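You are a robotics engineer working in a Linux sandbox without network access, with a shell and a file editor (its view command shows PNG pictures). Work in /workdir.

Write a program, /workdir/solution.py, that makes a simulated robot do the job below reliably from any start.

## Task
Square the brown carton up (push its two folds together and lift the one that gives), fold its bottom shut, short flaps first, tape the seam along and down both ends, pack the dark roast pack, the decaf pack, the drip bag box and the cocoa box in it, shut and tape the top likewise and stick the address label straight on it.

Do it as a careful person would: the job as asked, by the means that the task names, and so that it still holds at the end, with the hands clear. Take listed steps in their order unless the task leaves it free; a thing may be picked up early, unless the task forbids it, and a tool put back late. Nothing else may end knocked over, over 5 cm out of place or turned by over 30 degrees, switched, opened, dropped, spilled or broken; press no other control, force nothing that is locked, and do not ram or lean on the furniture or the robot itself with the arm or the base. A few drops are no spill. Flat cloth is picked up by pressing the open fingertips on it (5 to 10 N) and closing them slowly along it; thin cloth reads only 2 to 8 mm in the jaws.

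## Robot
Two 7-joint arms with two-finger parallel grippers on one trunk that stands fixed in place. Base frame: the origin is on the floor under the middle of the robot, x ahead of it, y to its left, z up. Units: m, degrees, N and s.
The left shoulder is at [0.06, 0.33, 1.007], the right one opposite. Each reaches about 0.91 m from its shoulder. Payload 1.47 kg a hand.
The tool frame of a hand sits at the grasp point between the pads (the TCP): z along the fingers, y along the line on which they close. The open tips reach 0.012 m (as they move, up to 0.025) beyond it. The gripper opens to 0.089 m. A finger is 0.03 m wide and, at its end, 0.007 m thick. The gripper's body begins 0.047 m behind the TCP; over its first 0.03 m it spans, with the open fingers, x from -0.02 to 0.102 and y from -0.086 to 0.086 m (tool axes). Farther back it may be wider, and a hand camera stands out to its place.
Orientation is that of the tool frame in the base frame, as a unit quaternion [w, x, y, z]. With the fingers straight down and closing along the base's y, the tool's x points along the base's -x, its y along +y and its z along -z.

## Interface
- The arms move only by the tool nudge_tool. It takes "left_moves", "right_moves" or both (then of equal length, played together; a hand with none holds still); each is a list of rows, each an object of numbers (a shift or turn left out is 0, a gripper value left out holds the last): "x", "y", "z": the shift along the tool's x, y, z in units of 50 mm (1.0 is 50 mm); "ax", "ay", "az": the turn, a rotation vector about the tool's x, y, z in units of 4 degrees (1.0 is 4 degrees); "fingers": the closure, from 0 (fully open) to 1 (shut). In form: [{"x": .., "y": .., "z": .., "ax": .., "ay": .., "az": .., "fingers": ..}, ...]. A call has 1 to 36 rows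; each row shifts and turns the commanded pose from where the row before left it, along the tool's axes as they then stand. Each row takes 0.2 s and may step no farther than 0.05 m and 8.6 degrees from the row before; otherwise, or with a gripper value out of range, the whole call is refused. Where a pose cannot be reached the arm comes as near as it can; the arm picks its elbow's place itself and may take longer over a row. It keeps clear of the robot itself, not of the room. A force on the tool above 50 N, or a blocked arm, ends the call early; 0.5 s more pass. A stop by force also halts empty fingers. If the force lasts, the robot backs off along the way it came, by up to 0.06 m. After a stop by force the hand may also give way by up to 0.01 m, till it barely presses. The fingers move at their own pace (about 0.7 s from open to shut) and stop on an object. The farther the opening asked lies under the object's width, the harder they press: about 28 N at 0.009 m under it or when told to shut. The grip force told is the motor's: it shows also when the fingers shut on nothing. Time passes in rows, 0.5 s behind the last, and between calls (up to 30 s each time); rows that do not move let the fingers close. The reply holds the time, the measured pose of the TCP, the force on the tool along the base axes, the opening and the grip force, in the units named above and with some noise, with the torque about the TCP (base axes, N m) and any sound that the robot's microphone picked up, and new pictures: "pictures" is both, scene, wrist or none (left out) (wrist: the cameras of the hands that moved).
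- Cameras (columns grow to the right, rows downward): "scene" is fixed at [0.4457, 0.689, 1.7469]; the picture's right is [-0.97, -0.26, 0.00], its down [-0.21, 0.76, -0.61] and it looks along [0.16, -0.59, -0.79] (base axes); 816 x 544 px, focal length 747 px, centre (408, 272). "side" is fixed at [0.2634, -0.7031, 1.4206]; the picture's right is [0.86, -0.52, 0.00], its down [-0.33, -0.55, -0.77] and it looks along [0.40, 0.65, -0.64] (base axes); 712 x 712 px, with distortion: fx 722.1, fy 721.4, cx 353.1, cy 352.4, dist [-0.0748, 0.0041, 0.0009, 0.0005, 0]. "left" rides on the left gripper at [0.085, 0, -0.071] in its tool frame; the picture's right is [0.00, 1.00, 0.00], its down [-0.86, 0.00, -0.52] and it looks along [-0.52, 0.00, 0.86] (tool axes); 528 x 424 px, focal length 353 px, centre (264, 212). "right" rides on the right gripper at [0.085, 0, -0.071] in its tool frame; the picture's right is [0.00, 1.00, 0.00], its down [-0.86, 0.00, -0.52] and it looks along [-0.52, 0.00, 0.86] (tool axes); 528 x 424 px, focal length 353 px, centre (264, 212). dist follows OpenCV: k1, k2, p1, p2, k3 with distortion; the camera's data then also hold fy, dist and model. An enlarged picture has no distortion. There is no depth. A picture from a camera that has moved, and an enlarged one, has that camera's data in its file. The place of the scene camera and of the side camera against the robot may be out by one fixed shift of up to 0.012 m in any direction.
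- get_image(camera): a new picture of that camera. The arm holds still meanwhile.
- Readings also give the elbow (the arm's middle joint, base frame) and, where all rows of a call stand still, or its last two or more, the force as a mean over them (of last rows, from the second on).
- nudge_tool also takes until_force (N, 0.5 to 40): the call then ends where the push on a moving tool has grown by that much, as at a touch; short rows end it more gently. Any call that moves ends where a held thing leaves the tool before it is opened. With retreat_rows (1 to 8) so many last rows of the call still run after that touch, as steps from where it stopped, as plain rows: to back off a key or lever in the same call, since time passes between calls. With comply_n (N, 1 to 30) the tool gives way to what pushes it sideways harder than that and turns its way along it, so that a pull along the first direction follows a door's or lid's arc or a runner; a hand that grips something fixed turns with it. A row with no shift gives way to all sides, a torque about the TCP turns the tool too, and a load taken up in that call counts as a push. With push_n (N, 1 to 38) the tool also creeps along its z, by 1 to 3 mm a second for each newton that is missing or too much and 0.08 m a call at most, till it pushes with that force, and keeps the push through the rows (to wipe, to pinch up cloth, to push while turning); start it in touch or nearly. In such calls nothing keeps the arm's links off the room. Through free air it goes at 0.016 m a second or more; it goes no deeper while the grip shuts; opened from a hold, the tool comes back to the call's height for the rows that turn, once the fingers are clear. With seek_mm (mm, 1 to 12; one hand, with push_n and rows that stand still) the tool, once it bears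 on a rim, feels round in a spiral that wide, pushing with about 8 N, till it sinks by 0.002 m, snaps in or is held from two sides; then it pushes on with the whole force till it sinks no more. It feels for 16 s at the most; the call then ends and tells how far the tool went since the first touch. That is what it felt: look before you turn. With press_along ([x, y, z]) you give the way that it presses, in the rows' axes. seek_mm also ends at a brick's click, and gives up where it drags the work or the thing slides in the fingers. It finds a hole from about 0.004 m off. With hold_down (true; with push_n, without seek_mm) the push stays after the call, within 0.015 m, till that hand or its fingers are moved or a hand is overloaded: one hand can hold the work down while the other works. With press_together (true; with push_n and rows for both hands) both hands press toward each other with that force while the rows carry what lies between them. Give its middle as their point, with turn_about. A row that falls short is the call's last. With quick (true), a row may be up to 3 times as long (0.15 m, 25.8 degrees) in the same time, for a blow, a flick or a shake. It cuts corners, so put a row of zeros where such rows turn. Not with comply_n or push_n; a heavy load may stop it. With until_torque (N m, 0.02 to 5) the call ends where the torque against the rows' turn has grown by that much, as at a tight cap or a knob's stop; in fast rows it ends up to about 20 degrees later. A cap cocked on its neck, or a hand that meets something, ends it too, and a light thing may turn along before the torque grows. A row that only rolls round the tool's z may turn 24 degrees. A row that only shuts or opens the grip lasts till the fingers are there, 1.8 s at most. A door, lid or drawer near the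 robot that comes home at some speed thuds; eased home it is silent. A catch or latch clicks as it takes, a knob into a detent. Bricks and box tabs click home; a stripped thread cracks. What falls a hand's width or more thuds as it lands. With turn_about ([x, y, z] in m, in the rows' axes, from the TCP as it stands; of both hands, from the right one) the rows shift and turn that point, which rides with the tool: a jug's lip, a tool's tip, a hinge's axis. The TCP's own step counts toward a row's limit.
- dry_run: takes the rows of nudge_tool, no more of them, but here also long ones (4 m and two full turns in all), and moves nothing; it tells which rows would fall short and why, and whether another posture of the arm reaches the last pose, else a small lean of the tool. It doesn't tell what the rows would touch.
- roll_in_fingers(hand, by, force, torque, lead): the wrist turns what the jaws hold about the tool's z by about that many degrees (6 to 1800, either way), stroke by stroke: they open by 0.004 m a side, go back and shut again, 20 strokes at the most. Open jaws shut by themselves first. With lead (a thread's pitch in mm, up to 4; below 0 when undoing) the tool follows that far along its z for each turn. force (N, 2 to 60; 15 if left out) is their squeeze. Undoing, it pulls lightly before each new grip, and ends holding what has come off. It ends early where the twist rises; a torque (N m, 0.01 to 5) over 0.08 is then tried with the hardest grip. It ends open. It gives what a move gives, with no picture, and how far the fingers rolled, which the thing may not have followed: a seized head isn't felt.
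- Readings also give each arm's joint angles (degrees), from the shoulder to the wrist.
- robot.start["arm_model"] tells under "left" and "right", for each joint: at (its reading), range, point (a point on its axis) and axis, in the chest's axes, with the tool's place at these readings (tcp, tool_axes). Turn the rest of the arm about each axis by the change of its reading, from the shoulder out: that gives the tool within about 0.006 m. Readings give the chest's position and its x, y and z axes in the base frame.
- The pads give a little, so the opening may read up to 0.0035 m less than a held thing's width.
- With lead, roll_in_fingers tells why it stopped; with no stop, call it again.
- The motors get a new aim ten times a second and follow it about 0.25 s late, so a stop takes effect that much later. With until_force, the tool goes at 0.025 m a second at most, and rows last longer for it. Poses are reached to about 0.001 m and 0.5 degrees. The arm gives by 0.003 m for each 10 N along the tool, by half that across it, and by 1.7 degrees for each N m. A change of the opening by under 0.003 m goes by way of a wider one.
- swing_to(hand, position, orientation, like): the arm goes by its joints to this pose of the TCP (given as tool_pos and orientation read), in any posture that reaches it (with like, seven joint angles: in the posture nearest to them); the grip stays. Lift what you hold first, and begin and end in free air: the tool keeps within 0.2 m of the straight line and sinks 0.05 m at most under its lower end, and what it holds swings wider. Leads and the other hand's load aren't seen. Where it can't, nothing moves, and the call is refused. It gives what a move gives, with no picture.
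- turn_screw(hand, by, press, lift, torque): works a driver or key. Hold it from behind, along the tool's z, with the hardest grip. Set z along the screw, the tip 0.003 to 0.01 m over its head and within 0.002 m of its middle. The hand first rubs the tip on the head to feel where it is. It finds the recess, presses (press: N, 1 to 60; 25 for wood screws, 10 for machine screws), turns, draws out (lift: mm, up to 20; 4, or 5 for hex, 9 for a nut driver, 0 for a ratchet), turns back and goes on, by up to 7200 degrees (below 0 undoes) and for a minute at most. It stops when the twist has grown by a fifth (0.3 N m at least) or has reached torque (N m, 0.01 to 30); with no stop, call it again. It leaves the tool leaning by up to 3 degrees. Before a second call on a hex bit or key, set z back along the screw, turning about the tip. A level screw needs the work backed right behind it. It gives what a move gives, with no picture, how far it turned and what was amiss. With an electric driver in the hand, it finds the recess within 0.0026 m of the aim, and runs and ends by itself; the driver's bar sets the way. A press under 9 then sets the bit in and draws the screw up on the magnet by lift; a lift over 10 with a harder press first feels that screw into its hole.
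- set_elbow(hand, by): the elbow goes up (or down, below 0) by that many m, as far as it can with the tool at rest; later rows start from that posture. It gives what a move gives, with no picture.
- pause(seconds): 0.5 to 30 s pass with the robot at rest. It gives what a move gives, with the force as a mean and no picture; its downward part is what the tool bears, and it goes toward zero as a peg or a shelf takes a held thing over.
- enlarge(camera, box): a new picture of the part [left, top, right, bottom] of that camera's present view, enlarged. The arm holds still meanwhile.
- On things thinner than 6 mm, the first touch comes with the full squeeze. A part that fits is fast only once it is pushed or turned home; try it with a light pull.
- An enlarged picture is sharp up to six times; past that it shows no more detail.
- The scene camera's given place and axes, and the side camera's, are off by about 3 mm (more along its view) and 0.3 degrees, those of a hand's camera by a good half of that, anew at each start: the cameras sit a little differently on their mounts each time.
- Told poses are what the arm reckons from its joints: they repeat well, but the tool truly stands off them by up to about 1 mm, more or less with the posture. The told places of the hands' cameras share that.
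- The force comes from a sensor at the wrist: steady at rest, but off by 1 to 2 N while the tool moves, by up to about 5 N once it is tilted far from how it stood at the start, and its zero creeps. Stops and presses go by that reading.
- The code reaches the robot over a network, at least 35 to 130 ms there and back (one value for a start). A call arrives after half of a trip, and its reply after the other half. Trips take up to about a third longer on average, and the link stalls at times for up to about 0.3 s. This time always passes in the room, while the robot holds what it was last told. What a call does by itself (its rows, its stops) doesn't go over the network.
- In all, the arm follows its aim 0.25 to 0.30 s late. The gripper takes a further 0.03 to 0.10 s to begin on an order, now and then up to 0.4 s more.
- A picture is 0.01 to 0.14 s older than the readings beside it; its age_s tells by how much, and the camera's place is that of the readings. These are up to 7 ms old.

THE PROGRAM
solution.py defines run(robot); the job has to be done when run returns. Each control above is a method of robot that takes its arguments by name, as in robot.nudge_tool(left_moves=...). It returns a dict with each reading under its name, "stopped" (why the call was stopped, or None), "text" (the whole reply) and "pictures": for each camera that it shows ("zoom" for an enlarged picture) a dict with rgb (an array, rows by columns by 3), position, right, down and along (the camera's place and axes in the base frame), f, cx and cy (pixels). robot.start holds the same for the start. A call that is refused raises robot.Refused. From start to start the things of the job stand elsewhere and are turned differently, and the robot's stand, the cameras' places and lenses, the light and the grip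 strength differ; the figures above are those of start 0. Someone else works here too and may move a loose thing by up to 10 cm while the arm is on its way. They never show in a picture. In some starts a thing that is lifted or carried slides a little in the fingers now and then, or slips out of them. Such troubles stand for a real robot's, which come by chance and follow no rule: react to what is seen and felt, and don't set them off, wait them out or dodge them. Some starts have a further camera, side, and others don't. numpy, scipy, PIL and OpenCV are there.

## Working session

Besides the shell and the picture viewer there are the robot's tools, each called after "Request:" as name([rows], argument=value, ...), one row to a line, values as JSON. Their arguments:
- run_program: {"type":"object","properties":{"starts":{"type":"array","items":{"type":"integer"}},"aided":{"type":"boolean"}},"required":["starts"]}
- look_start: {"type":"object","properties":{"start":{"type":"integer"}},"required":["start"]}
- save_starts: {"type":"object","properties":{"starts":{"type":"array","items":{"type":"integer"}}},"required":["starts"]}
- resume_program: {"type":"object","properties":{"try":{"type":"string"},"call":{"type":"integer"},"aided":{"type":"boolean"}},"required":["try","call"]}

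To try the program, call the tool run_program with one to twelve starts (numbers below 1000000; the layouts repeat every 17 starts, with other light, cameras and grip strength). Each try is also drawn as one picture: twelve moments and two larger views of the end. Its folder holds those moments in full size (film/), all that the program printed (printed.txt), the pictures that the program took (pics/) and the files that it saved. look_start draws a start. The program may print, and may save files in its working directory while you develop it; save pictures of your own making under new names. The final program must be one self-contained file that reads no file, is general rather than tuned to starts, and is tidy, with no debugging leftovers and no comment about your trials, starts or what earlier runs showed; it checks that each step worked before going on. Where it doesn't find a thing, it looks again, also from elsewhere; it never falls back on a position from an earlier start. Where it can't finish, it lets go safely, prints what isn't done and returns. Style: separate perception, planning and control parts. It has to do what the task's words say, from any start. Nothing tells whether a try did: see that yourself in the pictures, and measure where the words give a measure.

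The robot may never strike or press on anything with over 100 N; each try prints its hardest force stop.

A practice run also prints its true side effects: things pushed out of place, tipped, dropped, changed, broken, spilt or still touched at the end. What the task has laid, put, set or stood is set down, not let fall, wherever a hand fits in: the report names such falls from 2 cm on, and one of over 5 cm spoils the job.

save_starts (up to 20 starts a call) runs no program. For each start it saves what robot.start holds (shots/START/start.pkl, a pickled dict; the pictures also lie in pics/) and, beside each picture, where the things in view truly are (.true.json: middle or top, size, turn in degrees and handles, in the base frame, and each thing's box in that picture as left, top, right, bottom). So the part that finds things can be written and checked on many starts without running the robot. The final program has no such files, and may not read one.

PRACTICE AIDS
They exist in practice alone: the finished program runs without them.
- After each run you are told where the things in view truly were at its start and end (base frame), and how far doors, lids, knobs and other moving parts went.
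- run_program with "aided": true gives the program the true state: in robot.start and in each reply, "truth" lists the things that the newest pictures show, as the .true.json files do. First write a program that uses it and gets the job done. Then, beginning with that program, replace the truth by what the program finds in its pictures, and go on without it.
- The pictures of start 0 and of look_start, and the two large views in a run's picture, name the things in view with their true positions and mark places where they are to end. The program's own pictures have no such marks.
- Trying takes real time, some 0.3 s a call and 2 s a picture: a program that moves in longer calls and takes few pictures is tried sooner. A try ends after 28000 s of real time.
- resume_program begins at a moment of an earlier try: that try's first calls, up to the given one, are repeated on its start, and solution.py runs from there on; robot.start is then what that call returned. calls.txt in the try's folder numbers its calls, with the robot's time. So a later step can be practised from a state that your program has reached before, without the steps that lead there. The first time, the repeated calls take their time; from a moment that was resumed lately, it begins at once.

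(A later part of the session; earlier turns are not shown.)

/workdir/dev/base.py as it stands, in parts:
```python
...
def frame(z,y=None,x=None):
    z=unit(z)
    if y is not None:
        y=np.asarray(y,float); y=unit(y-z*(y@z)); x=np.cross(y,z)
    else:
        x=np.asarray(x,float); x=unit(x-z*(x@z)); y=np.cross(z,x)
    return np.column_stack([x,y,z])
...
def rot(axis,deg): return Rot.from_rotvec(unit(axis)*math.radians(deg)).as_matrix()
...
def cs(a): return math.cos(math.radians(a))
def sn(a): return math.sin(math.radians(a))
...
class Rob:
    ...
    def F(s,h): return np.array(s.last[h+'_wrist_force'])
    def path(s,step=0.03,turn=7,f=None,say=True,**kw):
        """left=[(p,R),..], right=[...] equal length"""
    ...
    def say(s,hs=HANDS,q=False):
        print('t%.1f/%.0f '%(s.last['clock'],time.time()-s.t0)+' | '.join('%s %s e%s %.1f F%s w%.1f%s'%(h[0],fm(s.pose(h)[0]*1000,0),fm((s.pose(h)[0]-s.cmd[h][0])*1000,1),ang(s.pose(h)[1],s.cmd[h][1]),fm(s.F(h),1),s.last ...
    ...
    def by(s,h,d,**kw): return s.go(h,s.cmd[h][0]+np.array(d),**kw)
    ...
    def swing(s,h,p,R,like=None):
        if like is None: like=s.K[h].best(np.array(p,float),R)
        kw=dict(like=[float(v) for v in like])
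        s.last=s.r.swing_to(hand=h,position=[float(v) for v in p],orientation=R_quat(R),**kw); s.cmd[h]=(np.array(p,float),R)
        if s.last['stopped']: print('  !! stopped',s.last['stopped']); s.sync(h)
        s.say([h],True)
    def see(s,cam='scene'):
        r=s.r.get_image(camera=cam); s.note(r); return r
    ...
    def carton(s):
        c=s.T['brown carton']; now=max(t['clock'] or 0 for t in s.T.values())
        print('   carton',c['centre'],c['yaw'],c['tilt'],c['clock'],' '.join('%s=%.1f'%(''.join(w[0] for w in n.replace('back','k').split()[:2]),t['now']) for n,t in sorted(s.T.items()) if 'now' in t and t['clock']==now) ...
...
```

View /workdir/v/a.png

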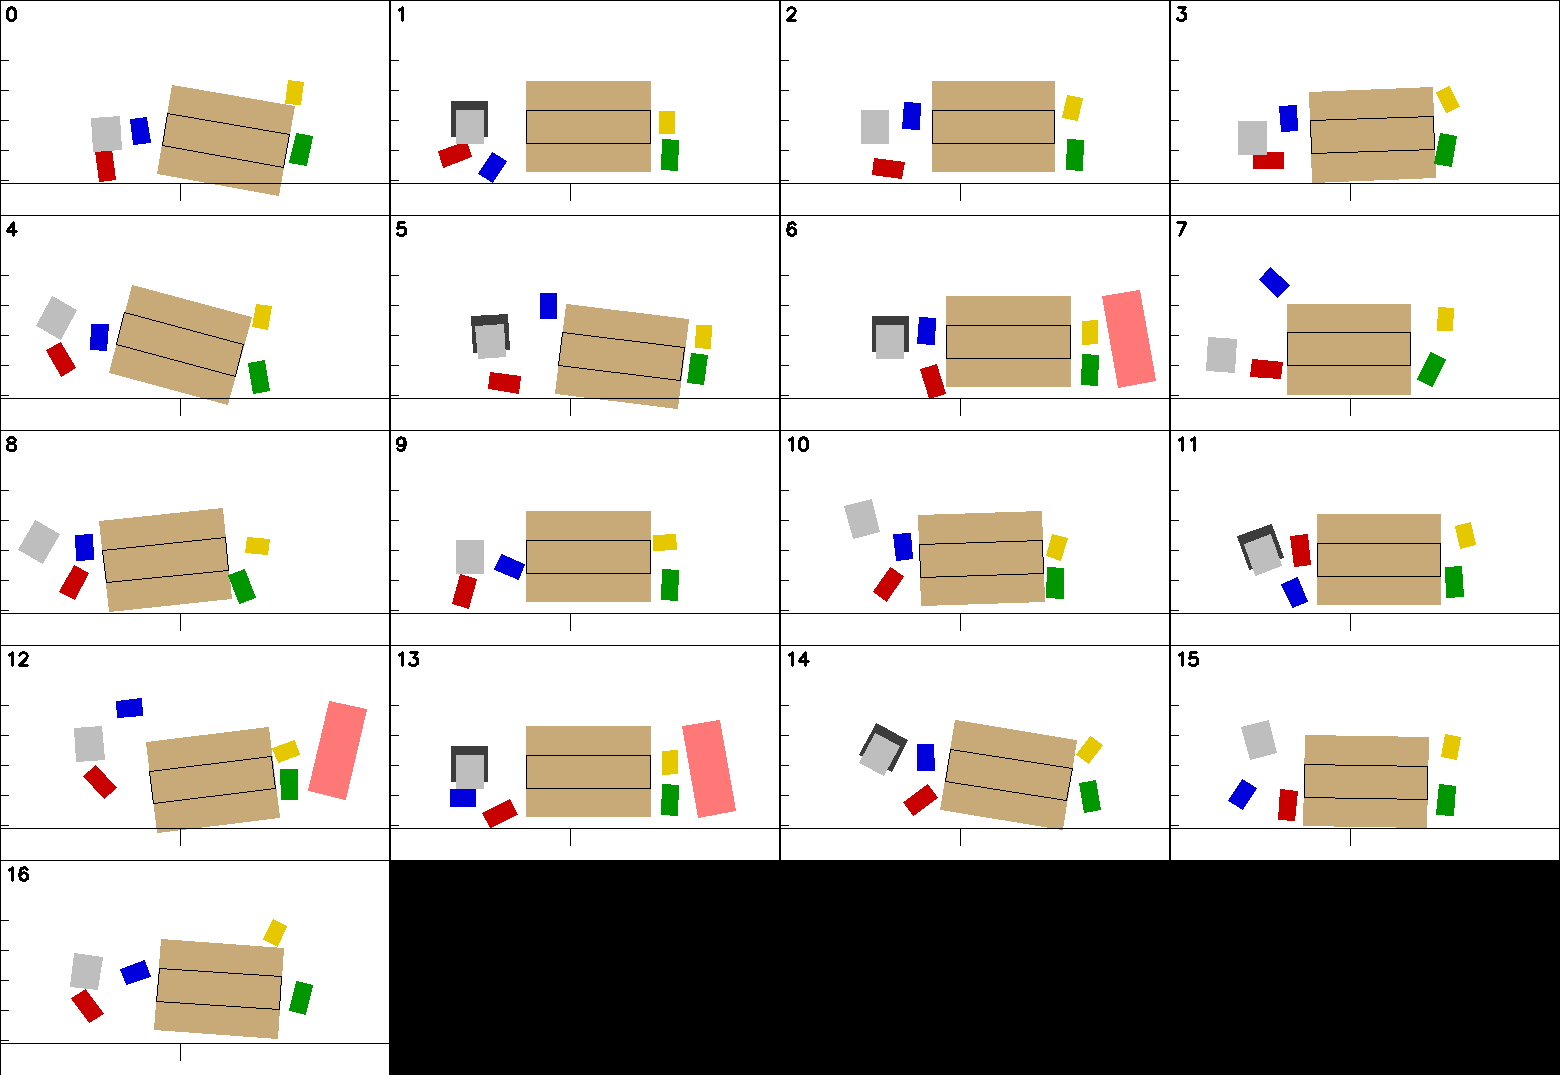

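```bash
cd /workdir; cat > dev/e10.py <<'EOF'
def run(robot):
    b=Rob(robot); u=-Y; zl=0.0032
    b.path(left=[(b.cmd['left'][0]-0.10*u-0.003*Z,b.cmd['left'][1])],right=[(b.cmd['right'][0]-0.10*u,b.cmd['right'][1])],step=0.008); b.see(); b.carton()
    t=b.T['left wall']; c=np.array(b.T['brown carton']['centre']); a=t['now']; B=c+0.11*cs(a)*u; B[2]=0.74; print('B',B,a)
    def L(a,r,t=45):
        R=frame(-Z*cs(t)+u*sn(t),y=u)
        return B-r*cs(a)*u+(zl+r*sn(a))*Z-R@np.array([0,0.006,0.0245]),R
    b.path(left=[L(a,.218) for a in (92,94,96)]); b.carton()
    b.by('right',0.03*u+0.01*Z,step=0.005,say=False); b.by('right',0.1*u+0.1*Z,say=False);b.by('right',0.1*u+0.1*Z,say=False); b.see(); b.carton()
    for a0,a1 in ((96,110),(110,120),(120,126),(126,130)):
        b.path(left=[L(a,.218) for a in np.linspace(a0,a1,6)[1:]]); b.carton()
    b.path(left=[L(a,.221) for a in np.linspace(130,100,12)[1:]]); b.carton()
    b.path(left=[L(a,.223) for a in np.linspace(100,70,12)[1:]]); b.see(); b.carton()
    print({k:v['centre'] for k,v in b.T.items() if 'wall' in k})
EOF
cd dev; cat base.py kin.py e10.py > ../solution.py
```

```text
(no output)
```

Request:
resume_program(try="011_start7", call=10, aided=true)

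```text
start 7: the program ran to its end; ended at 51 s after 14 calls; force stops 0; side effects: parcel is still touched; picture: runs/021_start7/film.png
truly, at the start (base frame, m): brown carton middle [0.655, 0.1, 0.742], turned -90.0 degrees; dark roast pack middle [0.588, 0.28, 0.762], turned -95.0 degrees; brown carton inside top [0.605, 0.099, 0.838], turned -90.0 degrees; decaf pack middle [0.587, -0.27, 0.762], turned -26.0 degrees; drip bag box middle [0.876, 0.254, 0.76], turned -134.0 degrees; cocoa box middle [0.754, -0.317, 0.761], turned -1.0 degrees; address label middle [0.636, 0.43, 0.815], turned -94.0 degrees; brown carton back bottom flap middle [0.551, -0.091, 0.752], turned to 0.0 degrees (shut 90.0, open 0.0); brown carton right bottom flap middle [0.555, -0.106, 0.745], turned to -0.0 degrees (shut 90.0, open 0.0); brown carton back wall middle [0.655, -0.09, 0.752], turned to 178.0 degrees (shut 90.0, open 0.0); brown carton right wall middle [0.655, -0.106, 0.745], turned to 2.0 degrees (shut 90.0, open 0.0); brown carton front bottom flap middle [0.551, 0.099, 0.742], turned to 0.0 degrees (shut 90.0, open 0.0); brown carton left bottom flap middle [0.555, 0.114, 0.749], turned to 0.0 degrees (shut 90.0, open 0.0); brown carton left wall middle [0.654, 0.115, 0.749], turned to 2.0 degrees (shut 90.0, open 0.0); brown carton back top flap middle [0.759, -0.09, 0.752], turned to 0.0 degrees (shut 90.0, open 0.0); brown carton right top flap middle [0.755, -0.105, 0.745], turned to -0.0 degrees (shut 90.0, open 0.0)
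truly, at the end (base frame, m): brown carton middle [0.651, 0.144, 0.848], turned -90.0 degrees; dark roast pack middle [0.588, 0.28, 0.762], turned -95.0 degrees; brown carton inside top [0.601, 0.052, 0.876], turned -90.0 degrees; decaf pack middle [0.587, -0.27, 0.762], turned -26.0 degrees; drip bag box middle [0.876, 0.254, 0.76], turned -134.0 degrees; cocoa box middle [0.754, -0.317, 0.761], turned -1.0 degrees; address label middle [0.636, 0.43, 0.815], turned -94.0 degrees; brown carton left wall middle [0.651, 0.079, 0.956], turned to 73.3 degrees (shut 90.0, open 0.0); brown carton left top flap middle [0.751, 0.079, 0.956], turned to 0.0 degrees (shut 90.0, open 0.0); brown carton left bottom flap middle [0.551, 0.079, 0.957], turned to 0.0 degrees (shut 90.0, open 0.0); brown carton front top flap middle [0.755, 0.144, 0.848], turned to 0.0 degrees (shut 90.0, open 0.0); brown carton front bottom flap middle [0.547, 0.144, 0.849], turned to 0.0 degrees (shut 90.0, open 0.0); red tape gun middle [0.679, -0.435, 0.769], turned -2.0 degrees; brown carton back wall middle [0.651, -0.049, 0.85], turned to 106.7 degrees (shut 90.0, open 0.0); brown carton right wall middle [0.651, 0.016, 0.742], turned to 73.3 degrees (shut 90.0, open 0.0); brown carton back top flap middle [0.755, -0.049, 0.849], turned to 0.0 degrees (shut 90.0, open 0.0)
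truly, parts that move: brown carton back bottom flap turns from 90 (shut) to 0 (open) degrees: 0 at the start, 0 to 0 on the way, 0 at the end; brown carton right bottom flap turns from 90 (shut) to 0 (open) degrees: -0 at the start, -0 to -0 on the way, -0 at the end; brown carton back wall turns from 90 (shut) to 0 (open) degrees: 178 at the start, 45.5 to 178 on the way, 106.7 at the end; brown carton right wall turns from 90 (shut) to 0 (open) degrees: 2 at the start, 2 to 134.5 on the way, 73.3 at the end; brown carton front bottom flap turns from 90 (shut) to 0 (open) degrees: 0 at the start, 0 to 0 on the way, 0 at the end; brown carton left bottom flap turns from 90 (shut) to 0 (open) degrees: 0 at the start, 0 to 0 on the way, 0 at the end; brown carton left wall turns from 90 (shut) to 0 (open) degrees: 2 at the start, 2 to 134.5 on the way, 73.3 at the end; brown carton back top flap turns from 90 (shut) to 0 (open) degrees: 0 at the start, 0 to 0 on the way, 0 at the end
t32.2/5 l [656 110 979] e[0.3 -0.2 3.3] 0.3 F[-0.7 1.1 9.1] w0.0 | r [676 -122 768] e[0.1 -2.8 0.9] 0.2 F[-0.3 -5.9 2.0] w0.0
   carton [0.654, 0.093, 0.853] 91.0 91 None 
B [0.654  0.0945 0.74  ] 90.8
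t33.5/8 l [655 93 978] e[1.3 -0.6 5.2] 0.7 F[0.8 0.4 11.1] w0.0
   carton [0.654, 0.085, 0.853] 91.0 96 33.5 kb=0.0 kt=0.0 kw=84.4 fb=0.0 ft=0.0 lb=0.0 lt=0.0 lw=95.6 rt=0.1 rw=95.6
   carton [0.654, 0.085, 0.853] 91.0 96 None rt=0.1
t40.4/19 l [654 38 966] e[0.3 -3.9 4.8] 0.7 F[0.8 -2.5 10.2] w0.0
   carton [0.653, 0.058, 0.847] 90.0 111 40.4 kb=0.0 kt=0.0 kw=69.3 fb=0.0 ft=0.0 lb=0.0 lt=0.0 lw=110.7 rw=110.7
t42.0/22 l [652 3 946] e[-1.6 -4.2 1.4] 0.4 F[0.5 -3.1 5.1] w0.0
   carton [0.651, 0.043, 0.837] 90.0 122 42.0 kb=0.0 kt=0.0 kw=57.6 fb=0.0 ft=0.0 lb=0.0 lt=0.0 lw=122.4 rw=122.4
t43.6/25 l [652 -14 930] e[-1.7 -1.5 -2.9] 0.1 F[-0.2 -1.6 2.6] w0.0
   carton [0.651, 0.038, 0.829] 90.0 130 43.6 kb=0.0 kt=0.0 kw=50.0 fb=0.0 ft=0.0 lb=0.0 lt=0.0 lw=130.0 rt=0.1 rw=130.0
t45.2/27 l [653 -24 918] e[-1.2 -0.3 -4.8] 0.3 F[-0.5 -1.7 2.1] w0.0
   carton [0.651, 0.034, 0.823] 90.0 135 45.2 kb=0.0 kt=0.0 kw=45.5 fb=0.0 ft=0.0 lb=0.0 lt=0.0 lw=134.5 rt=0.1 rw=134.5
t48.0/32 l [653 77 972] e[-1.1 -0.7 -1.7] 0.2 F[-1.8 -1.3 4.6] w0.0
   carton [0.651, 0.085, 0.85] 90.0 105 48.0 kb=0.0 kt=0.0 kw=75.4 fb=0.0 ft=0.0 lb=0.0 lt=0.0 lw=104.6 rw=104.6
t50.8/36 l [653 196 967] e[-0.6 3.2 0.9] 0.4 F[-2.1 2.2 7.7] w0.0
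   carton [0.651, 0.144, 0.848] -90.0 73 None kb=0.0
{'back wall': [0.651, -0.049, 0.85], 'left wall': [0.651, 0.079, 0.956], 'right wall': [0.651, 0.016, 0.742]}
```

```bash
cd /workdir; cat runs/021_start7/calls.txt | tail -14 | tr '\n' ';'; cat > dev/e10.py <<'EOF'
def run(robot):
    b=Rob(robot); u=-Y; zl=0.0032; B=np.array([0.654,0.0945,0.74])
    def L(a,r,off=0,t=45):
        R=frame(-Z*cs(t)+u*sn(t),y=u); n=-sn(a)*u-cs(a)*Z
        return B-r*cs(a)*u+(zl+r*sn(a))*Z+off*n-R@np.array([0,0.006,0.0245]),R
    b.path(left=[L(a,r) for a,r in ((98,.221),(101,.222),(104,.222),(107,.222),(110,.222))]); b.carton()
    b.path(left=[L(a,r,o) for a,r,o in ((113,.222,.002),(115,.219,.004),(117,.214,.004),(119,.208,.004),(121,.203,.004),(124,.2,.004))]); b.carton()
    b.path(left=[L(a,.2,.004) for a in (127,130,133)]); b.carton()
    b.path(left=[L(a,.2,.004) for a in (134,135)]); b.carton()
    b.path(left=[L(a,.2,.004) for a in np.linspace(135,100,12)[1:]]); b.carton()
    b.path(left=[L(a,.2,.004) for a in np.linspace(100,70,12)[1:]]); b.see(); b.carton()
    print({k:v['centre'] for k,v in b.T.items() if 'wall' in k})
EOF
cd dev; cat base.py kin.py e10.py > ../solution.py
```

```text
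11 32.2 s nudge_tool;12 32.2 s get_image;13 33.5 s nudge_tool;14 35.5 s nudge_tool;15 37.1 s nudge_tool;16 38.7 s nudge_tool;17 38.8 s get_image;18 40.4 s nudge_tool;19 42.0 s nudge_tool;20 43.6 s nudge_tool;21 45.2 s nudge_tool;22 48.0 s nudge_tool;23 50.8 s nudge_tool;24 50.8 s get_image;
```

Request:
resume_program(try="021_start7", call=17, aided=true)

```text
start 7: the program ran to its end; ended at 50 s after 7 calls; force stops 0; side effects: parcel is still touched; picture: runs/022_start7/film.png
truly, at the start (base frame, m): brown carton middle [0.655, 0.1, 0.742], turned -90.0 degrees; dark roast pack middle [0.588, 0.28, 0.762], turned -95.0 degrees; brown carton inside top [0.605, 0.099, 0.838], turned -90.0 degrees; decaf pack middle [0.587, -0.27, 0.762], turned -26.0 degrees; drip bag box middle [0.876, 0.254, 0.76], turned -134.0 degrees; cocoa box middle [0.754, -0.317, 0.761], turned -1.0 degrees; address label middle [0.636, 0.43, 0.815], turned -94.0 degrees; brown carton back bottom flap middle [0.551, -0.091, 0.752], turned to 0.0 degrees (shut 90.0, open 0.0); brown carton right bottom flap middle [0.555, -0.106, 0.745], turned to -0.0 degrees (shut 90.0, open 0.0); brown carton back wall middle [0.655, -0.09, 0.752], turned to 178.0 degrees (shut 90.0, open 0.0); brown carton right wall middle [0.655, -0.106, 0.745], turned to 2.0 degrees (shut 90.0, open 0.0); brown carton front bottom flap middle [0.551, 0.099, 0.742], turned to 0.0 degrees (shut 90.0, open 0.0); brown carton left bottom flap middle [0.555, 0.114, 0.749], turned to 0.0 degrees (shut 90.0, open 0.0); brown carton left wall middle [0.654, 0.115, 0.749], turned to 2.0 degrees (shut 90.0, open 0.0); brown carton back top flap middle [0.759, -0.09, 0.752], turned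 to 0.0 degrees (shut 90.0, open 0.0); brown carton right top flap middle [0.755, -0.105, 0.745], turned to -0.0 degrees (shut 90.0, open 0.0)
truly, at the end (base frame, m): brown carton middle [0.65, 0.157, 0.852], turned -91.0 degrees; dark roast pack middle [0.588, 0.28, 0.762], turned -95.0 degrees; brown carton inside top [0.6, 0.061, 0.866], turned -91.0 degrees; decaf pack middle [0.587, -0.27, 0.762], turned -26.0 degrees; drip bag box middle [0.876, 0.254, 0.76], turned -134.0 degrees; cocoa box middle [0.754, -0.317, 0.761], turned -1.0 degrees; address label middle [0.636, 0.43, 0.815], turned -94.0 degrees; brown carton left wall middle [0.649, 0.075, 0.963], turned to 81.8 degrees (shut 90.0, open 0.0); brown carton front top flap middle [0.754, 0.155, 0.852], turned to 0.0 degrees (shut 90.0, open 0.0); brown carton front bottom flap middle [0.547, 0.158, 0.852], turned to 0.0 degrees (shut 90.0, open 0.0); brown carton left top flap middle [0.749, 0.074, 0.963], turned to 0.1 degrees (shut 90.0, open 0.0); brown carton left bottom flap middle [0.549, 0.077, 0.963], turned to 0.0 degrees (shut 90.0, open 0.0); red tape gun middle [0.679, -0.435, 0.769], turned -2.0 degrees; brown carton back wall middle [0.648, -0.037, 0.853], turned to 98.2 degrees (shut 90.0, open 0.0); brown carton right wall middle [0.649, 0.044, 0.742], turned to 81.8 degrees (shut 90.0, open 0.0); brown carton right top flap middle [0.749, 0.043, 0.742], turned to 0.1 degrees (shut 90.0, open 0.0)
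truly, parts that move: brown carton back bottom flap turns from 90 (shut) to 0 (open) degrees: 0 at the start, 0 to 0 on the way, 0 at the end; brown carton right bottom flap turns from 90 (shut) to 0 (open) degrees: -0 at the start, -0 to 0.4 on the way, 0.4 at the end; brown carton back wall turns from 90 (shut) to 0 (open) degrees: 178 at the start, 45 to 178 on the way, 98.2 at the end; brown carton right wall turns from 90 (shut) to 0 (open) degrees: 2 at the start, 2 to 135.1 on the way, 81.8 at the end; brown carton front bottom flap turns from 90 (shut) to 0 (open) degrees: 0 at the start, 0 to 0 on the way, 0 at the end; brown carton left bottom flap turns from 90 (shut) to 0 (open) degrees: 0 at the start, 0 to 0 on the way, 0 at the end; brown carton left wall turns from 90 (shut) to 0 (open) degrees: 2 at the start, 2 to 135.1 on the way, 81.8 at the end; brown carton back top flap turns from 90 (shut) to 0 (open) degrees: 0 at the start, 0 to 0 on the way, -0 at the end
t40.4/3 l [652 37 965] e[-2.1 -3.2 -0.2] 0.7 F[-1.2 -2.9 10.4] w0.0
   carton [0.65, 0.059, 0.846] 90.0 112 40.4 kb=0.0 kt=0.0 kw=68.3 fb=0.0 ft=0.0 lb=0.0 lt=0.0 lw=111.7 rw=111.7
t42.2/6 l [651 9 914] e[-2.9 1.8 -10.5] 1.2 F[-0.3 0.1 0.4] w0.0
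   carton [0.65, 0.063, 0.825] 89.0 135 42.2 kb=0.0 kt=-0.0 kw=45.5 fb=0.0 ft=0.0 lb=0.0 lt=0.1 lw=134.5 rw=134.5
t43.4/7 l [653 -16 914] e[-0.8 1.0 8.2] 0.6 F[-3.7 2.8 22.9] w0.0
   carton [0.65, 0.045, 0.843] 89.0 146 43.4 kw=45.0 fb=0.0 ft=0.0 lb=0.0 lt=0.1 lw=135.0 rb=0.4 rt=0.1 rw=135.0
t44.4/9 l [653 -24 914] e[-1.0 -1.1 13.2] 1.0 F[-3.9 2.4 27.9] w0.0
   carton [0.65, 0.04, 0.847] 89.0 149 44.4 kw=45.0 fb=0.0 ft=0.0 lb=0.0 lt=0.1 lw=135.1 rb=0.4 rt=0.1 rw=135.1
t47.2/13 l [651 87 944] e[-2.6 2.1 -10.3] 1.2 F[0.3 0.0 -0.4] w0.0
   carton [0.65, 0.1, 0.846] 89.0 112 47.2 kw=67.9 fb=0.0 ft=0.0 lb=0.0 lt=0.1 lw=112.1 rt=0.1 rw=112.1
t50.0/17 l [652 190 934] e[-1.6 2.0 -8.9] 1.2 F[-0.1 -0.1 -0.4] w0.0
   carton [0.65, 0.157, 0.852] -91.0 82 None rb=0.4
{'left wall': [0.649, 0.075, 0.963], 'back wall': [0.648, -0.037, 0.853], 'right wall': [0.649, 0.044, 0.742]}
```

```bash
cd /workdir; cat > dev/e11.py <<'EOF'
def square(b):
    c=b.T['brown carton']; u=np.array([cs(c['yaw']),sn(c['yaw']),0]); v=np.cross(Z,u)
    c0=np.array(c['centre']); c0[2]=0.74; A=c0-0.11*u; B=c0+0.11*u; C=B+0.19*u
    def L(p,t=12): R=frame(-Z*cs(t)+u*sn(t),y=u); return p-R@np.array([0,0.006,0.0245]),R
    def Rr(p,t=12): R=frame(-Z*cs(t)-u*sn(t),y=u); return p-R@np.array([0,-0.006,0.0245]),R
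    def both(pl,pr,**kw): b.path(left=[L(pl)],right=[Rr(pr)],**kw)
    b.swing('right',[0.45,-0.3,1.05],Rr(C)[1]); b.swing('left',[0.45,0.3,1.05],L(A)[1])
    both(A-0.02*u+0.15*Z,C+0.02*u+0.15*Z,f=dict(left=1,right=1),say=False)
    both(A-0.01*u+0.02*Z,C+0.01*u+0.02*Z,say=False)
    zl=0.0032; zr=0.010
    both(A-0.01*u+zl*Z,C+0.01*u+zr*Z,step=0.005,say=False)
    both(A+0.022*u+zl*Z,C-0.022*u+zr*Z,step=0.002,say=False)
    def at(a):
        N=np.interp(a,[0,6,20,80,95],[24,24,8,8,4]); T=np.interp(a,[0,20],[0,1.5]); H=N*cs(a)+T*sn(a); V=max(0,N*sn(a)-T*cs(a))*min(1,a/20); s=-u*np.interp(a,[30,90],[0,0.10])
        return L(s+B+(-0.22*cs(a)+H/1100)*u+(zl+0.22*sn(a)-V/3300)*Z,np.interp(a,[20,90],[12,45])), Rr(s+C-max(0,H)/1100*u+(zr+np.interp(a,[20,80],[0,0.002]))*Z,np.interp(a,[20,80],[12,42]))
    def arc(a0,a1):
        P=[at(a) for a in np.linspace(a0,a1,1+math.ceil(abs(a1-a0)/(1 if a1<=10 else 2.5)))[1:]]
        b.path(left=[p[0] for p in P],right=[p[1] for p in P]); b.carton()
    arc(0,10); arc(10,96)
    B=B-0.10*u
    b.path(right=[(b.cmd['right'][0]+d,b.cmd['right'][1]) for d in (0.03*u+0.01*Z,0.1*u+0.1*Z,0.2*u+0.2*Z)],step=0.02,pictures='scene'); b.carton()
    def M(a,r,off=0,t=45):
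        R=frame(-Z*cs(t)+u*sn(t),y=u); n=-sn(a)*u-cs(a)*Z
        return B-r*cs(a)*u+(zl+r*sn(a))*Z+off*n-R@np.array([0,0.006,0.0245]),R
    b.path(left=[M(a,r) for a,r in ((98,.221),(101,.222),(104,.222),(107,.222),(110,.222))]); b.carton()
    b.path(left=[M(a,r,o) for a,r,o in ((113,.222,.002),(115,.219,.004),(117,.214,.004),(119,.208,.004),(121,.203,.004),(124,.2,.004))]); b.carton()
    b.path(left=[M(a,.2,.004) for a in (127,130,133)]); b.carton()
    b.path(left=[M(a,.2,.004) for a in (134,135)]); b.carton()
    b.path(left=[M(a,.2,.004) for a in np.linspace(135,100,12)[1:]]); b.carton()
    b.path(left=[M(a,.2,.004) for a in np.linspace(100,80,8)[1:]]); b.carton()
    b.path(left=[M(a,.2,.004) for a in np.linspace(80,55,8)[1:]]); b.see(); b.carton()
    print({k:v['centre'] for k,v in b.T.items() if 'wall' in k})
def run(robot):
    b=Rob(robot); square(b)
EOF
cd dev; cat base.py kin.py e11.py > ../solution.py
```

```text
(no output)
```

Request:
run_program(starts=[7], aided=true)

```text
start 7: the program ran to its end; ended at 45 s after 17 calls; force stops 0; side effects: none; picture: runs/023_start7/film.png
truly, at the start (base frame, m): brown carton middle [0.655, 0.1, 0.742], turned -90.0 degrees; dark roast pack middle [0.588, 0.28, 0.762], turned -95.0 degrees; brown carton inside top [0.605, 0.099, 0.838], turned -90.0 degrees; decaf pack middle [0.587, -0.27, 0.762], turned -26.0 degrees; drip bag box middle [0.876, 0.254, 0.76], turned -134.0 degrees; cocoa box middle [0.754, -0.317, 0.761], turned -1.0 degrees; address label middle [0.636, 0.43, 0.815], turned -94.0 degrees; brown carton back bottom flap middle [0.551, -0.091, 0.752], turned to 0.0 degrees (shut 90.0, open 0.0); brown carton right bottom flap middle [0.555, -0.106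, 0.745], turned to -0.0 degrees (shut 90.0, open 0.0); brown carton back wall middle [0.655, -0.09, 0.752], turned to 178.0 degrees (shut 90.0, open 0.0); brown carton right wall middle [0.655, -0.106, 0.745], turned to 2.0 degrees (shut 90.0, open 0.0); brown carton front bottom flap middle [0.551, 0.099, 0.742], turned to 0.0 degrees (shut 90.0, open 0.0); brown carton left bottom flap middle [0.555, 0.114, 0.749], turned to 0.0 degrees (shut 90.0, open 0.0); brown carton left wall middle [0.654, 0.115, 0.749], turned to 2.0 degrees (shut 90.0, open 0.0); brown carton back top flap middle [0.759, -0.09, 0.752], turned to 0.0 degrees (shut 90.0, open 0.0); brown carton right top flap middle [0.755, -0.105, 0.745], turned to -0.0 degrees (shut 90.0, open 0.0)
truly, at the end (base frame, m): brown carton middle [0.65, 0.131, 0.842], turned -90.0 degrees; dark roast pack middle [0.588, 0.28, 0.762], turned -95.0 degrees; brown carton inside top [0.601, 0.043, 0.884], turned -90.0 degrees; decaf pack middle [0.587, -0.27, 0.762], turned -26.0 degrees; drip bag box middle [0.876, 0.254, 0.76], turned -134.0 degrees; cocoa box middle [0.754, -0.317, 0.761], turned -1.0 degrees; address label middle [0.636, 0.43, 0.815], turned -94.0 degrees; brown carton left wall middle [0.65, 0.081, 0.944], turned to 64.4 degrees (shut 90.0, open 0.0); brown carton front top flap middle [0.754, 0.131, 0.842], turned to 0.0 degrees (shut 90.0, open 0.0); brown carton front bottom flap middle [0.546, 0.13, 0.842], turned to 0.0 degrees (shut 90.0, open 0.0); brown carton left top flap middle [0.75, 0.082, 0.944], turned to 0.0 degrees (shut 90.0, open 0.0); brown carton left bottom flap middle [0.55, 0.081, 0.944], turned to 0.0 degrees (shut 90.0, open 0.0); red tape gun middle [0.679, -0.435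, 0.769], turned -2.0 degrees; label feeder middle [0.664, 0.429, 0.777], turned -94.0 degrees; brown carton back wall middle [0.651, -0.063, 0.844], turned to 115.6 degrees (shut 90.0, open 0.0); brown carton right wall middle [0.65, -0.014, 0.742], turned to 64.4 degrees (shut 90.0, open 0.0)
truly, parts that move: brown carton back bottom flap turns from 90 (shut) to 0 (open) degrees: 0 at the start, 0 to 0 on the way, 0 at the end; brown carton right bottom flap turns from 90 (shut) to 0 (open) degrees: -0 at the start, -0 to 0.1 on the way, 0.1 at the end; brown carton back wall turns from 90 (shut) to 0 (open) degrees: 178 at the start, 47.2 to 178 on the way, 115.6 at the end; brown carton right wall turns from 90 (shut) to 0 (open) degrees: 2 at the start, 2 to 132.8 on the way, 64.4 at the end; brown carton front bottom flap turns from 90 (shut) to 0 (open) degrees: 0 at the start, 0 to 0 on the way, 0 at the end; brown carton left bottom flap turns from 90 (shut) to 0 (open) degrees: 0 at the start, 0 to 0 on the way, 0 at the end; brown carton left wall turns from 90 (shut) to 0 (open) degrees: 2 at the start, 2 to 132.8 on the way, 64.4 at the end; brown carton back top flap turns from 90 (shut) to 0 (open) degrees: 0 at the start, 0 to 0 on the way, 0 at the end
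t3.7/4 r [450 -300 1050] e[0.2 -0.3 0.3] 0.3 F[0.1 0.0 0.2] w88.8 q[0 -17 -2 122 12 76 -5]
t7.1/8 l [450 300 1050] e[-0.3 0.0 -0.1] 0.1 F[0.1 -0.2 0.1] w88.8 q[0 -17 -2 122 12 76 -5]
t19.7/30 l [658 215 806] e[2.5 15.3 1.8] 1.5 F[0.3 16.7 1.2] w0.0 | r [657 -208 771] e[1.7 -14.7 -1.4] 1.4 F[0.0 -17.1 -1.3] w0.0
   carton [0.656, 0.099, 0.761] -90.0 10 19.7 kb=0.0 kt=0.0 kw=168.5 lb=0.0 lt=0.0 lw=11.5 rb=0.0 rt=0.0 rw=11.5
t27.3/44 l [656 88 978] e[0.5 0.7 4.6] 0.2 F[0.6 2.0 3.4] w0.0 | r [655 -120 767] e[0.0 -0.1 1.2] 0.3 F[0.6 -3.4 -0.5] w0.0
   carton [0.654, 0.085, 0.853] 90.0 97 27.3 kb=0.0 kt=0.0 kw=82.6 lb=0.0 lt=0.0 lw=97.4 rb=0.1 rt=0.0 rw=97.4
t31.1/54 r [655 -319 968] e[-0.3 0.7 1.7] 0.2 F[0.0 -0.5 0.5] w0.0
   carton [0.654, 0.084, 0.853] 90.0 98 31.1 kt=0.0 kw=82.1 fb=0.0 ft=0.0 lb=0.0 lt=0.0 lw=97.9 rw=97.9
t32.7/58 l [654 35 968] e[-0.5 -0.8 2.7] 0.1 F[-0.6 0.5 2.0] w0.0
   carton [0.653, 0.054, 0.847] 90.0 110 32.7 kt=0.0 kw=70.0 fb=0.0 ft=0.0 lb=0.0 lt=0.0 lw=110.0 rw=110.0
t34.6/62 l [655 3 926] e[0.2 0.2 1.6] 0.1 F[0.1 0.3 -0.2] w0.0
   carton [0.649, 0.028, 0.839] 91.0 123 34.6 kw=58.0 fb=0.0 ft=0.0 lb=0.0 lt=0.0 lw=122.0 rb=0.1 rt=0.1 rw=122.0
t36.6/66 l [656 -22 905] e[0.6 -0.1 0.1] 0.1 F[0.0 0.5 0.3] w0.0
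   carton [0.65, 0.011, 0.829] 90.0 131 36.6 kw=49.3 fb=0.0 ft=0.0 lb=0.0 lt=0.0 lw=130.7 rb=0.1 rt=0.1 rw=130.7
t37.6/68 l [655 -27 901] e[0.4 0.4 0.4] 0.0 F[-0.4 0.3 0.1] w0.0
   carton [0.65, 0.008, 0.826] 90.0 133 37.6 kw=47.2 fb=0.0 ft=0.0 lb=0.0 lt=0.0 lw=132.8 rb=0.1 rt=0.1 rw=132.8
t40.4/74 l [655 81 954] e[0.1 0.1 0.2] 0.1 F[-0.1 0.3 -0.7] w0.0
   carton [0.65, 0.07, 0.853] 90.0 97 40.4 kt=0.0 kw=82.9 fb=0.0 ft=0.0 lb=0.0 lt=0.0 lw=97.1 rw=97.1
t43.2/78 l [655 150 953] e[0.0 -0.3 0.9] 0.1 F[0.0 0.3 -0.5] w0.0
   carton [0.65, 0.106, 0.851] -90.0 78 43.2 kt=0.0 kw=102.0 fb=0.0 ft=0.0 lb=0.0 lt=0.0 lw=78.0 rw=78.0
t45.2/83 l [655 229 918] e[0.1 -0.8 0.2] 0.1 F[-0.1 -0.3 -0.2] w0.0
   carton [0.65, 0.131, 0.842] -90.0 64 None rw=64.5
{'back wall': [0.651, -0.063, 0.844], 'right wall': [0.65, -0.014, 0.742], 'left wall': [0.65, 0.081, 0.944]}
```

```bash
cd /workdir; cat runs/023_start7/calls.txt | tail -8 | tr '\n' ';'; cat > dev/e10.py <<'EOF'
def run(robot):
    b=Rob(robot); u=-Y; zl=0.0032; B=np.array([0.655,0.09,0.74])
    def M(a,r,off=0,t=45):
        R=frame(-Z*cs(t)+u*sn(t),y=u); n=-sn(a)*u-cs(a)*Z
        return B-r*cs(a)*u+(zl+r*sn(a))*Z+off*n-R@np.array([0,0.006,0.0245]),R
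    for top,wait in ((135,15),(138,0.5),(138,15)):
        b.path(left=[M(a,.2,.004) for a in (top-1,top)]); b.carton()
        b.last=robot.pause(seconds=wait); b.say(['left'])
        b.path(left=[M(a,.2,.004) for a in np.linspace(top,55,28)[1:]],say=False); b.see(); b.carton()
        b.last=robot.pause(seconds=5); b.by('left',0.001*Z,say=False); b.carton()
        b.path(left=[M(a,.2,.004) for a in np.linspace(55,132,28)[1:]],say=False); b.carton()
EOF
cd dev; cat base.py kin.py e10.py > ../solution.py
```

```text
10 32.7 s nudge_tool;11 34.6 s nudge_tool;12 36.6 s nudge_tool;13 37.6 s nudge_tool;14 40.4 s nudge_tool;15 43.2 s nudge_tool;16 45.2 s nudge_tool;17 45.3 s get_image;
```

Request:
resume_program(try="023_start7", call=13, aided=true)

```text
start 7: the program ran to its end; ended at 130 s after 21 calls; force stops 0; side effects: parcel is still touched; picture: runs/024_start7/film.png
truly, at the start (base frame, m): brown carton middle [0.655, 0.1, 0.742], turned -90.0 degrees; dark roast pack middle [0.588, 0.28, 0.762], turned -95.0 degrees; brown carton inside top [0.605, 0.099, 0.838], turned -90.0 degrees; decaf pack middle [0.587, -0.27, 0.762], turned -26.0 degrees; drip bag box middle [0.876, 0.254, 0.76], turned -134.0 degrees; cocoa box middle [0.754, -0.317, 0.761], turned -1.0 degrees; address label middle [0.636, 0.43, 0.815], turned -94.0 degrees; brown carton back bottom flap middle [0.551, -0.091, 0.752], turned to 0.0 degrees (shut 90.0, open 0.0); brown carton right bottom flap middle [0.555, -0.106, 0.745], turned to -0.0 degrees (shut 90.0, open 0.0); brown carton back wall middle [0.655, -0.09, 0.752], turned to 178.0 degrees (shut 90.0, open 0.0); brown carton right wall middle [0.655, -0.106, 0.745], turned to 2.0 degrees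 (shut 90.0, open 0.0); brown carton front bottom flap middle [0.551, 0.099, 0.742], turned to 0.0 degrees (shut 90.0, open 0.0); brown carton left bottom flap middle [0.555, 0.114, 0.749], turned to 0.0 degrees (shut 90.0, open 0.0); brown carton left wall middle [0.654, 0.115, 0.749], turned to 2.0 degrees (shut 90.0, open 0.0); brown carton back top flap middle [0.759, -0.09, 0.752], turned to 0.0 degrees (shut 90.0, open 0.0); brown carton right top flap middle [0.755, -0.105, 0.745], turned to -0.0 degrees (shut 90.0, open 0.0)
truly, at the end (base frame, m): brown carton middle [0.65, 0.01, 0.83], turned 90.0 degrees; dark roast pack middle [0.588, 0.28, 0.762], turned -95.0 degrees; brown carton inside top [0.601, -0.065, 0.77], turned 90.0 degrees; decaf pack middle [0.587, -0.27, 0.762], turned -26.0 degrees; drip bag box middle [0.876, 0.254, 0.76], turned -134.0 degrees; cocoa box middle [0.754, -0.317, 0.761], turned -1.0 degrees; address label middle [0.636, 0.43, 0.815], turned -94.0 degrees; brown carton front top flap middle [0.754, 0.01, 0.83], turned to 0.0 degrees (shut 90.0, open 0.0); brown carton left wall middle [0.65, -0.155, 0.917], turned to 128.8 degrees (shut 90.0, open 0.0); brown carton front bottom flap middle [0.546, 0.01, 0.83], turned to 0.0 degrees (shut 90.0, open 0.0); brown carton left top flap middle [0.75, -0.155, 0.917], turned to 0.0 degrees (shut 90.0, open 0.0); brown carton right wall middle [0.65, -0.017, 0.742], turned to 128.8 degrees (shut 90.0, open 0.0); brown carton left bottom flap middle [0.551, -0.155, 0.917], turned to 0.0 degrees (shut 90.0, open 0.0); brown carton back wall middle [0.651, -0.183, 0.828], turned to 51.2 degrees (shut 90.0, open 0.0); brown carton right top flap middle [0.75, -0.017, 0.742], turned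 to 0.1 degrees (shut 90.0, open 0.0); brown carton right bottom flap middle [0.55, -0.017, 0.742], turned to 0.1 degrees (shut 90.0, open 0.0)
truly, parts that move: brown carton back bottom flap turns from 90 (shut) to 0 (open) degrees: 0 at the start, 0 to 0 on the way, -0 at the end; brown carton right bottom flap turns from 90 (shut) to 0 (open) degrees: -0 at the start, -0 to 0.1 on the way, 0.1 at the end; brown carton back wall turns from 90 (shut) to 0 (open) degrees: 178 at the start, 45 to 178 on the way, 51.2 at the end; brown carton right wall turns from 90 (shut) to 0 (open) degrees: 2 at the start, 2 to 135 on the way, 128.8 at the end; brown carton front bottom flap turns from 90 (shut) to 0 (open) degrees: 0 at the start, 0 to 0 on the way, 0 at the end; brown carton left bottom flap turns from 90 (shut) to 0 (open) degrees: 0 at the start, 0 to 0 on the way, 0 at the end; brown carton left wall turns from 90 (shut) to 0 (open) degrees: 2 at the start, 2 to 135 on the way, 128.8 at the end; brown carton back top flap turns from 90 (shut) to 0 (open) degrees: 0 at the start, 0 to 0 on the way, -0 at the end
t38.6/1 l [655 -27 901] e[-0.2 0.1 0.3] 0.0 F[-0.1 0.3 -0.3] w0.0
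   carton [0.65, 0.008, 0.826] 90.0 133 38.6 kw=47.2 fb=0.0 ft=0.0 lb=0.0 lt=0.0 lw=132.8 rb=0.1 rt=0.1 rw=132.8
t54.2/18 l [655 -27 901] e[-0.2 0.2 0.5] 0.0 F[-0.2 0.2 0.0] w0.0
   carton [0.65, 0.087, 0.853] -90.0 88 None rb=0.1 rt=0.1 rw=132.8
   carton [0.65, 0.087, 0.853] -90.0 88 67.4 kt=-0.0 kw=92.1 fb=0.0 ft=0.0 lb=0.0 lt=0.0 lw=87.9
   carton [0.65, 0.013, 0.83] 90.0 130 73.4 kw=50.5 fb=0.0 ft=0.0 lb=0.0 lt=0.0 lw=129.5 rb=0.1 rt=0.1 rw=129.5
t74.4/44 l [655 -33 895] e[0.4 1.0 2.1] 0.2 F[0.6 1.2 1.6] w0.0
   carton [0.651, 0.003, 0.823] 90.0 135 74.4 kw=45.0 fb=0.0 ft=0.0 lb=0.0 lt=0.0 lw=135.0 rb=0.1 rt=0.1 rw=135.0
t75.5/46 l [655 -34 895] e[0.3 0.7 2.2] 0.2 F[0.5 1.3 2.1] w0.0
   carton [0.65, 0.075, 0.853] 90.0 93 None lb=0.0 rb=0.1 rt=0.1 rw=135.0
   carton [0.65, 0.075, 0.853] 90.0 93 88.1 kb=-0.0 kt=-0.0 kw=86.6 fb=0.0 ft=0.0 lt=0.0 lw=93.4
   carton [0.65, 0.011, 0.83] 90.0 129 94.9 kw=50.7 fb=0.0 ft=0.0 lb=0.0 lt=0.0 lw=129.3 rb=0.1 rt=0.1 rw=129.3
t95.9/71 l [655 -34 895] e[0.2 -0.0 1.7] 0.0 F[-0.5 0.9 1.5] w0.0
   carton [0.651, 0.002, 0.823] 90.0 135 95.9 kw=45.0 fb=0.0 ft=0.0 lb=0.0 lt=0.0 lw=135.0 rb=0.1 rt=0.1 rw=135.0
t111.4/88 l [655 -34 895] e[0.1 -0.0 1.6] 0.2 F[0.4 1.1 2.2] w0.0
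   carton [0.649, 0.064, 0.853] 90.0 98 None lb=0.0 rb=0.1 rt=0.1 rw=135.0
   carton [0.649, 0.064, 0.853] 90.0 98 123.9 kb=-0.0 kt=-0.0 kw=81.8 fb=0.0 ft=0.0 lt=0.0 lw=98.2
   carton [0.65, 0.01, 0.83] 90.0 129 129.9 kw=51.3 fb=0.0 ft=0.0 lb=0.0 lt=0.0 lw=128.7 rb=0.1 rt=0.1 rw=128.7
```

```bash
cd /workdir
cat runs/024_start7/calls.txt | sed -n 13,20p | tr '\n' ';'; cat > dev/e12.py <<'EOF'
def run(robot):
    b=Rob(robot); c=np.array([0.65,-0.0097,0.8535]); b.showq=True
    def hands(c,Rc,gap,o=np.array([-0.02,0,0.05])):
        return {h:(c+Rc@(o+s*(0.0985+gap)*Y),Rc@frame(-s*Y,x=Z)) for h,s in (('left',1),('right',-1))}
    def go(L,**kw): b.path(left=[l['left'] for l in L],right=[l['right'] for l in L],**kw)
    I=np.eye(3)
    go([hands(c+0.08*Z,I,0.10),hands(c,I,0.04)],f=dict(left=0.5,right=0.5))
    g=0.024
    while g>0.005:
        go([hands(c,I,g)],step=0.004); 
        if b.F('left')[1]-b.F('right')[1]>18: break
        g-=0.002
    print('gap',g); b.see(); b.carton()
    c1=np.array([0.615,-0.0097,0.74+0.151])
    L=[]
    for t in np.linspace(0,90,19):
        p=c+(c1-c)*min(1,t/60); p[2]=0.74+0.151*sn(t)+0.1135*cs(t)+0.015; L.append(hands(p,rot(Y,t),g))
    go(L,step=0.01,turn=4); b.see(); b.carton(); b.showq=False
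    for dz in (8,5,3,2,1,0,-1,-2):
        go([hands(c1+dz/1000*Z,rot(Y,90),g)],step=0.003)
    go([hands(c1,rot(Y,90),g+0.006),hands(c1,rot(Y,90),g+0.03)],step=0.003); go([hands(c1+0.05*Z,rot(Y,90),0.1)],pictures='both'); b.carton()
    print({k:v['centre'] for k,v in b.T.items() if 'wall' in k})
EOF
cd dev; cat base.py kin.py e12.py > ../solution.py
```

```text
13 37.6 s nudge_tool;14 38.6 s nudge_tool;15 54.2 s pause;16 61.0 s nudge_tool;17 61.0 s get_image;18 66.6 s pause;19 67.4 s nudge_tool;20 73.4 s nudge_tool;
```

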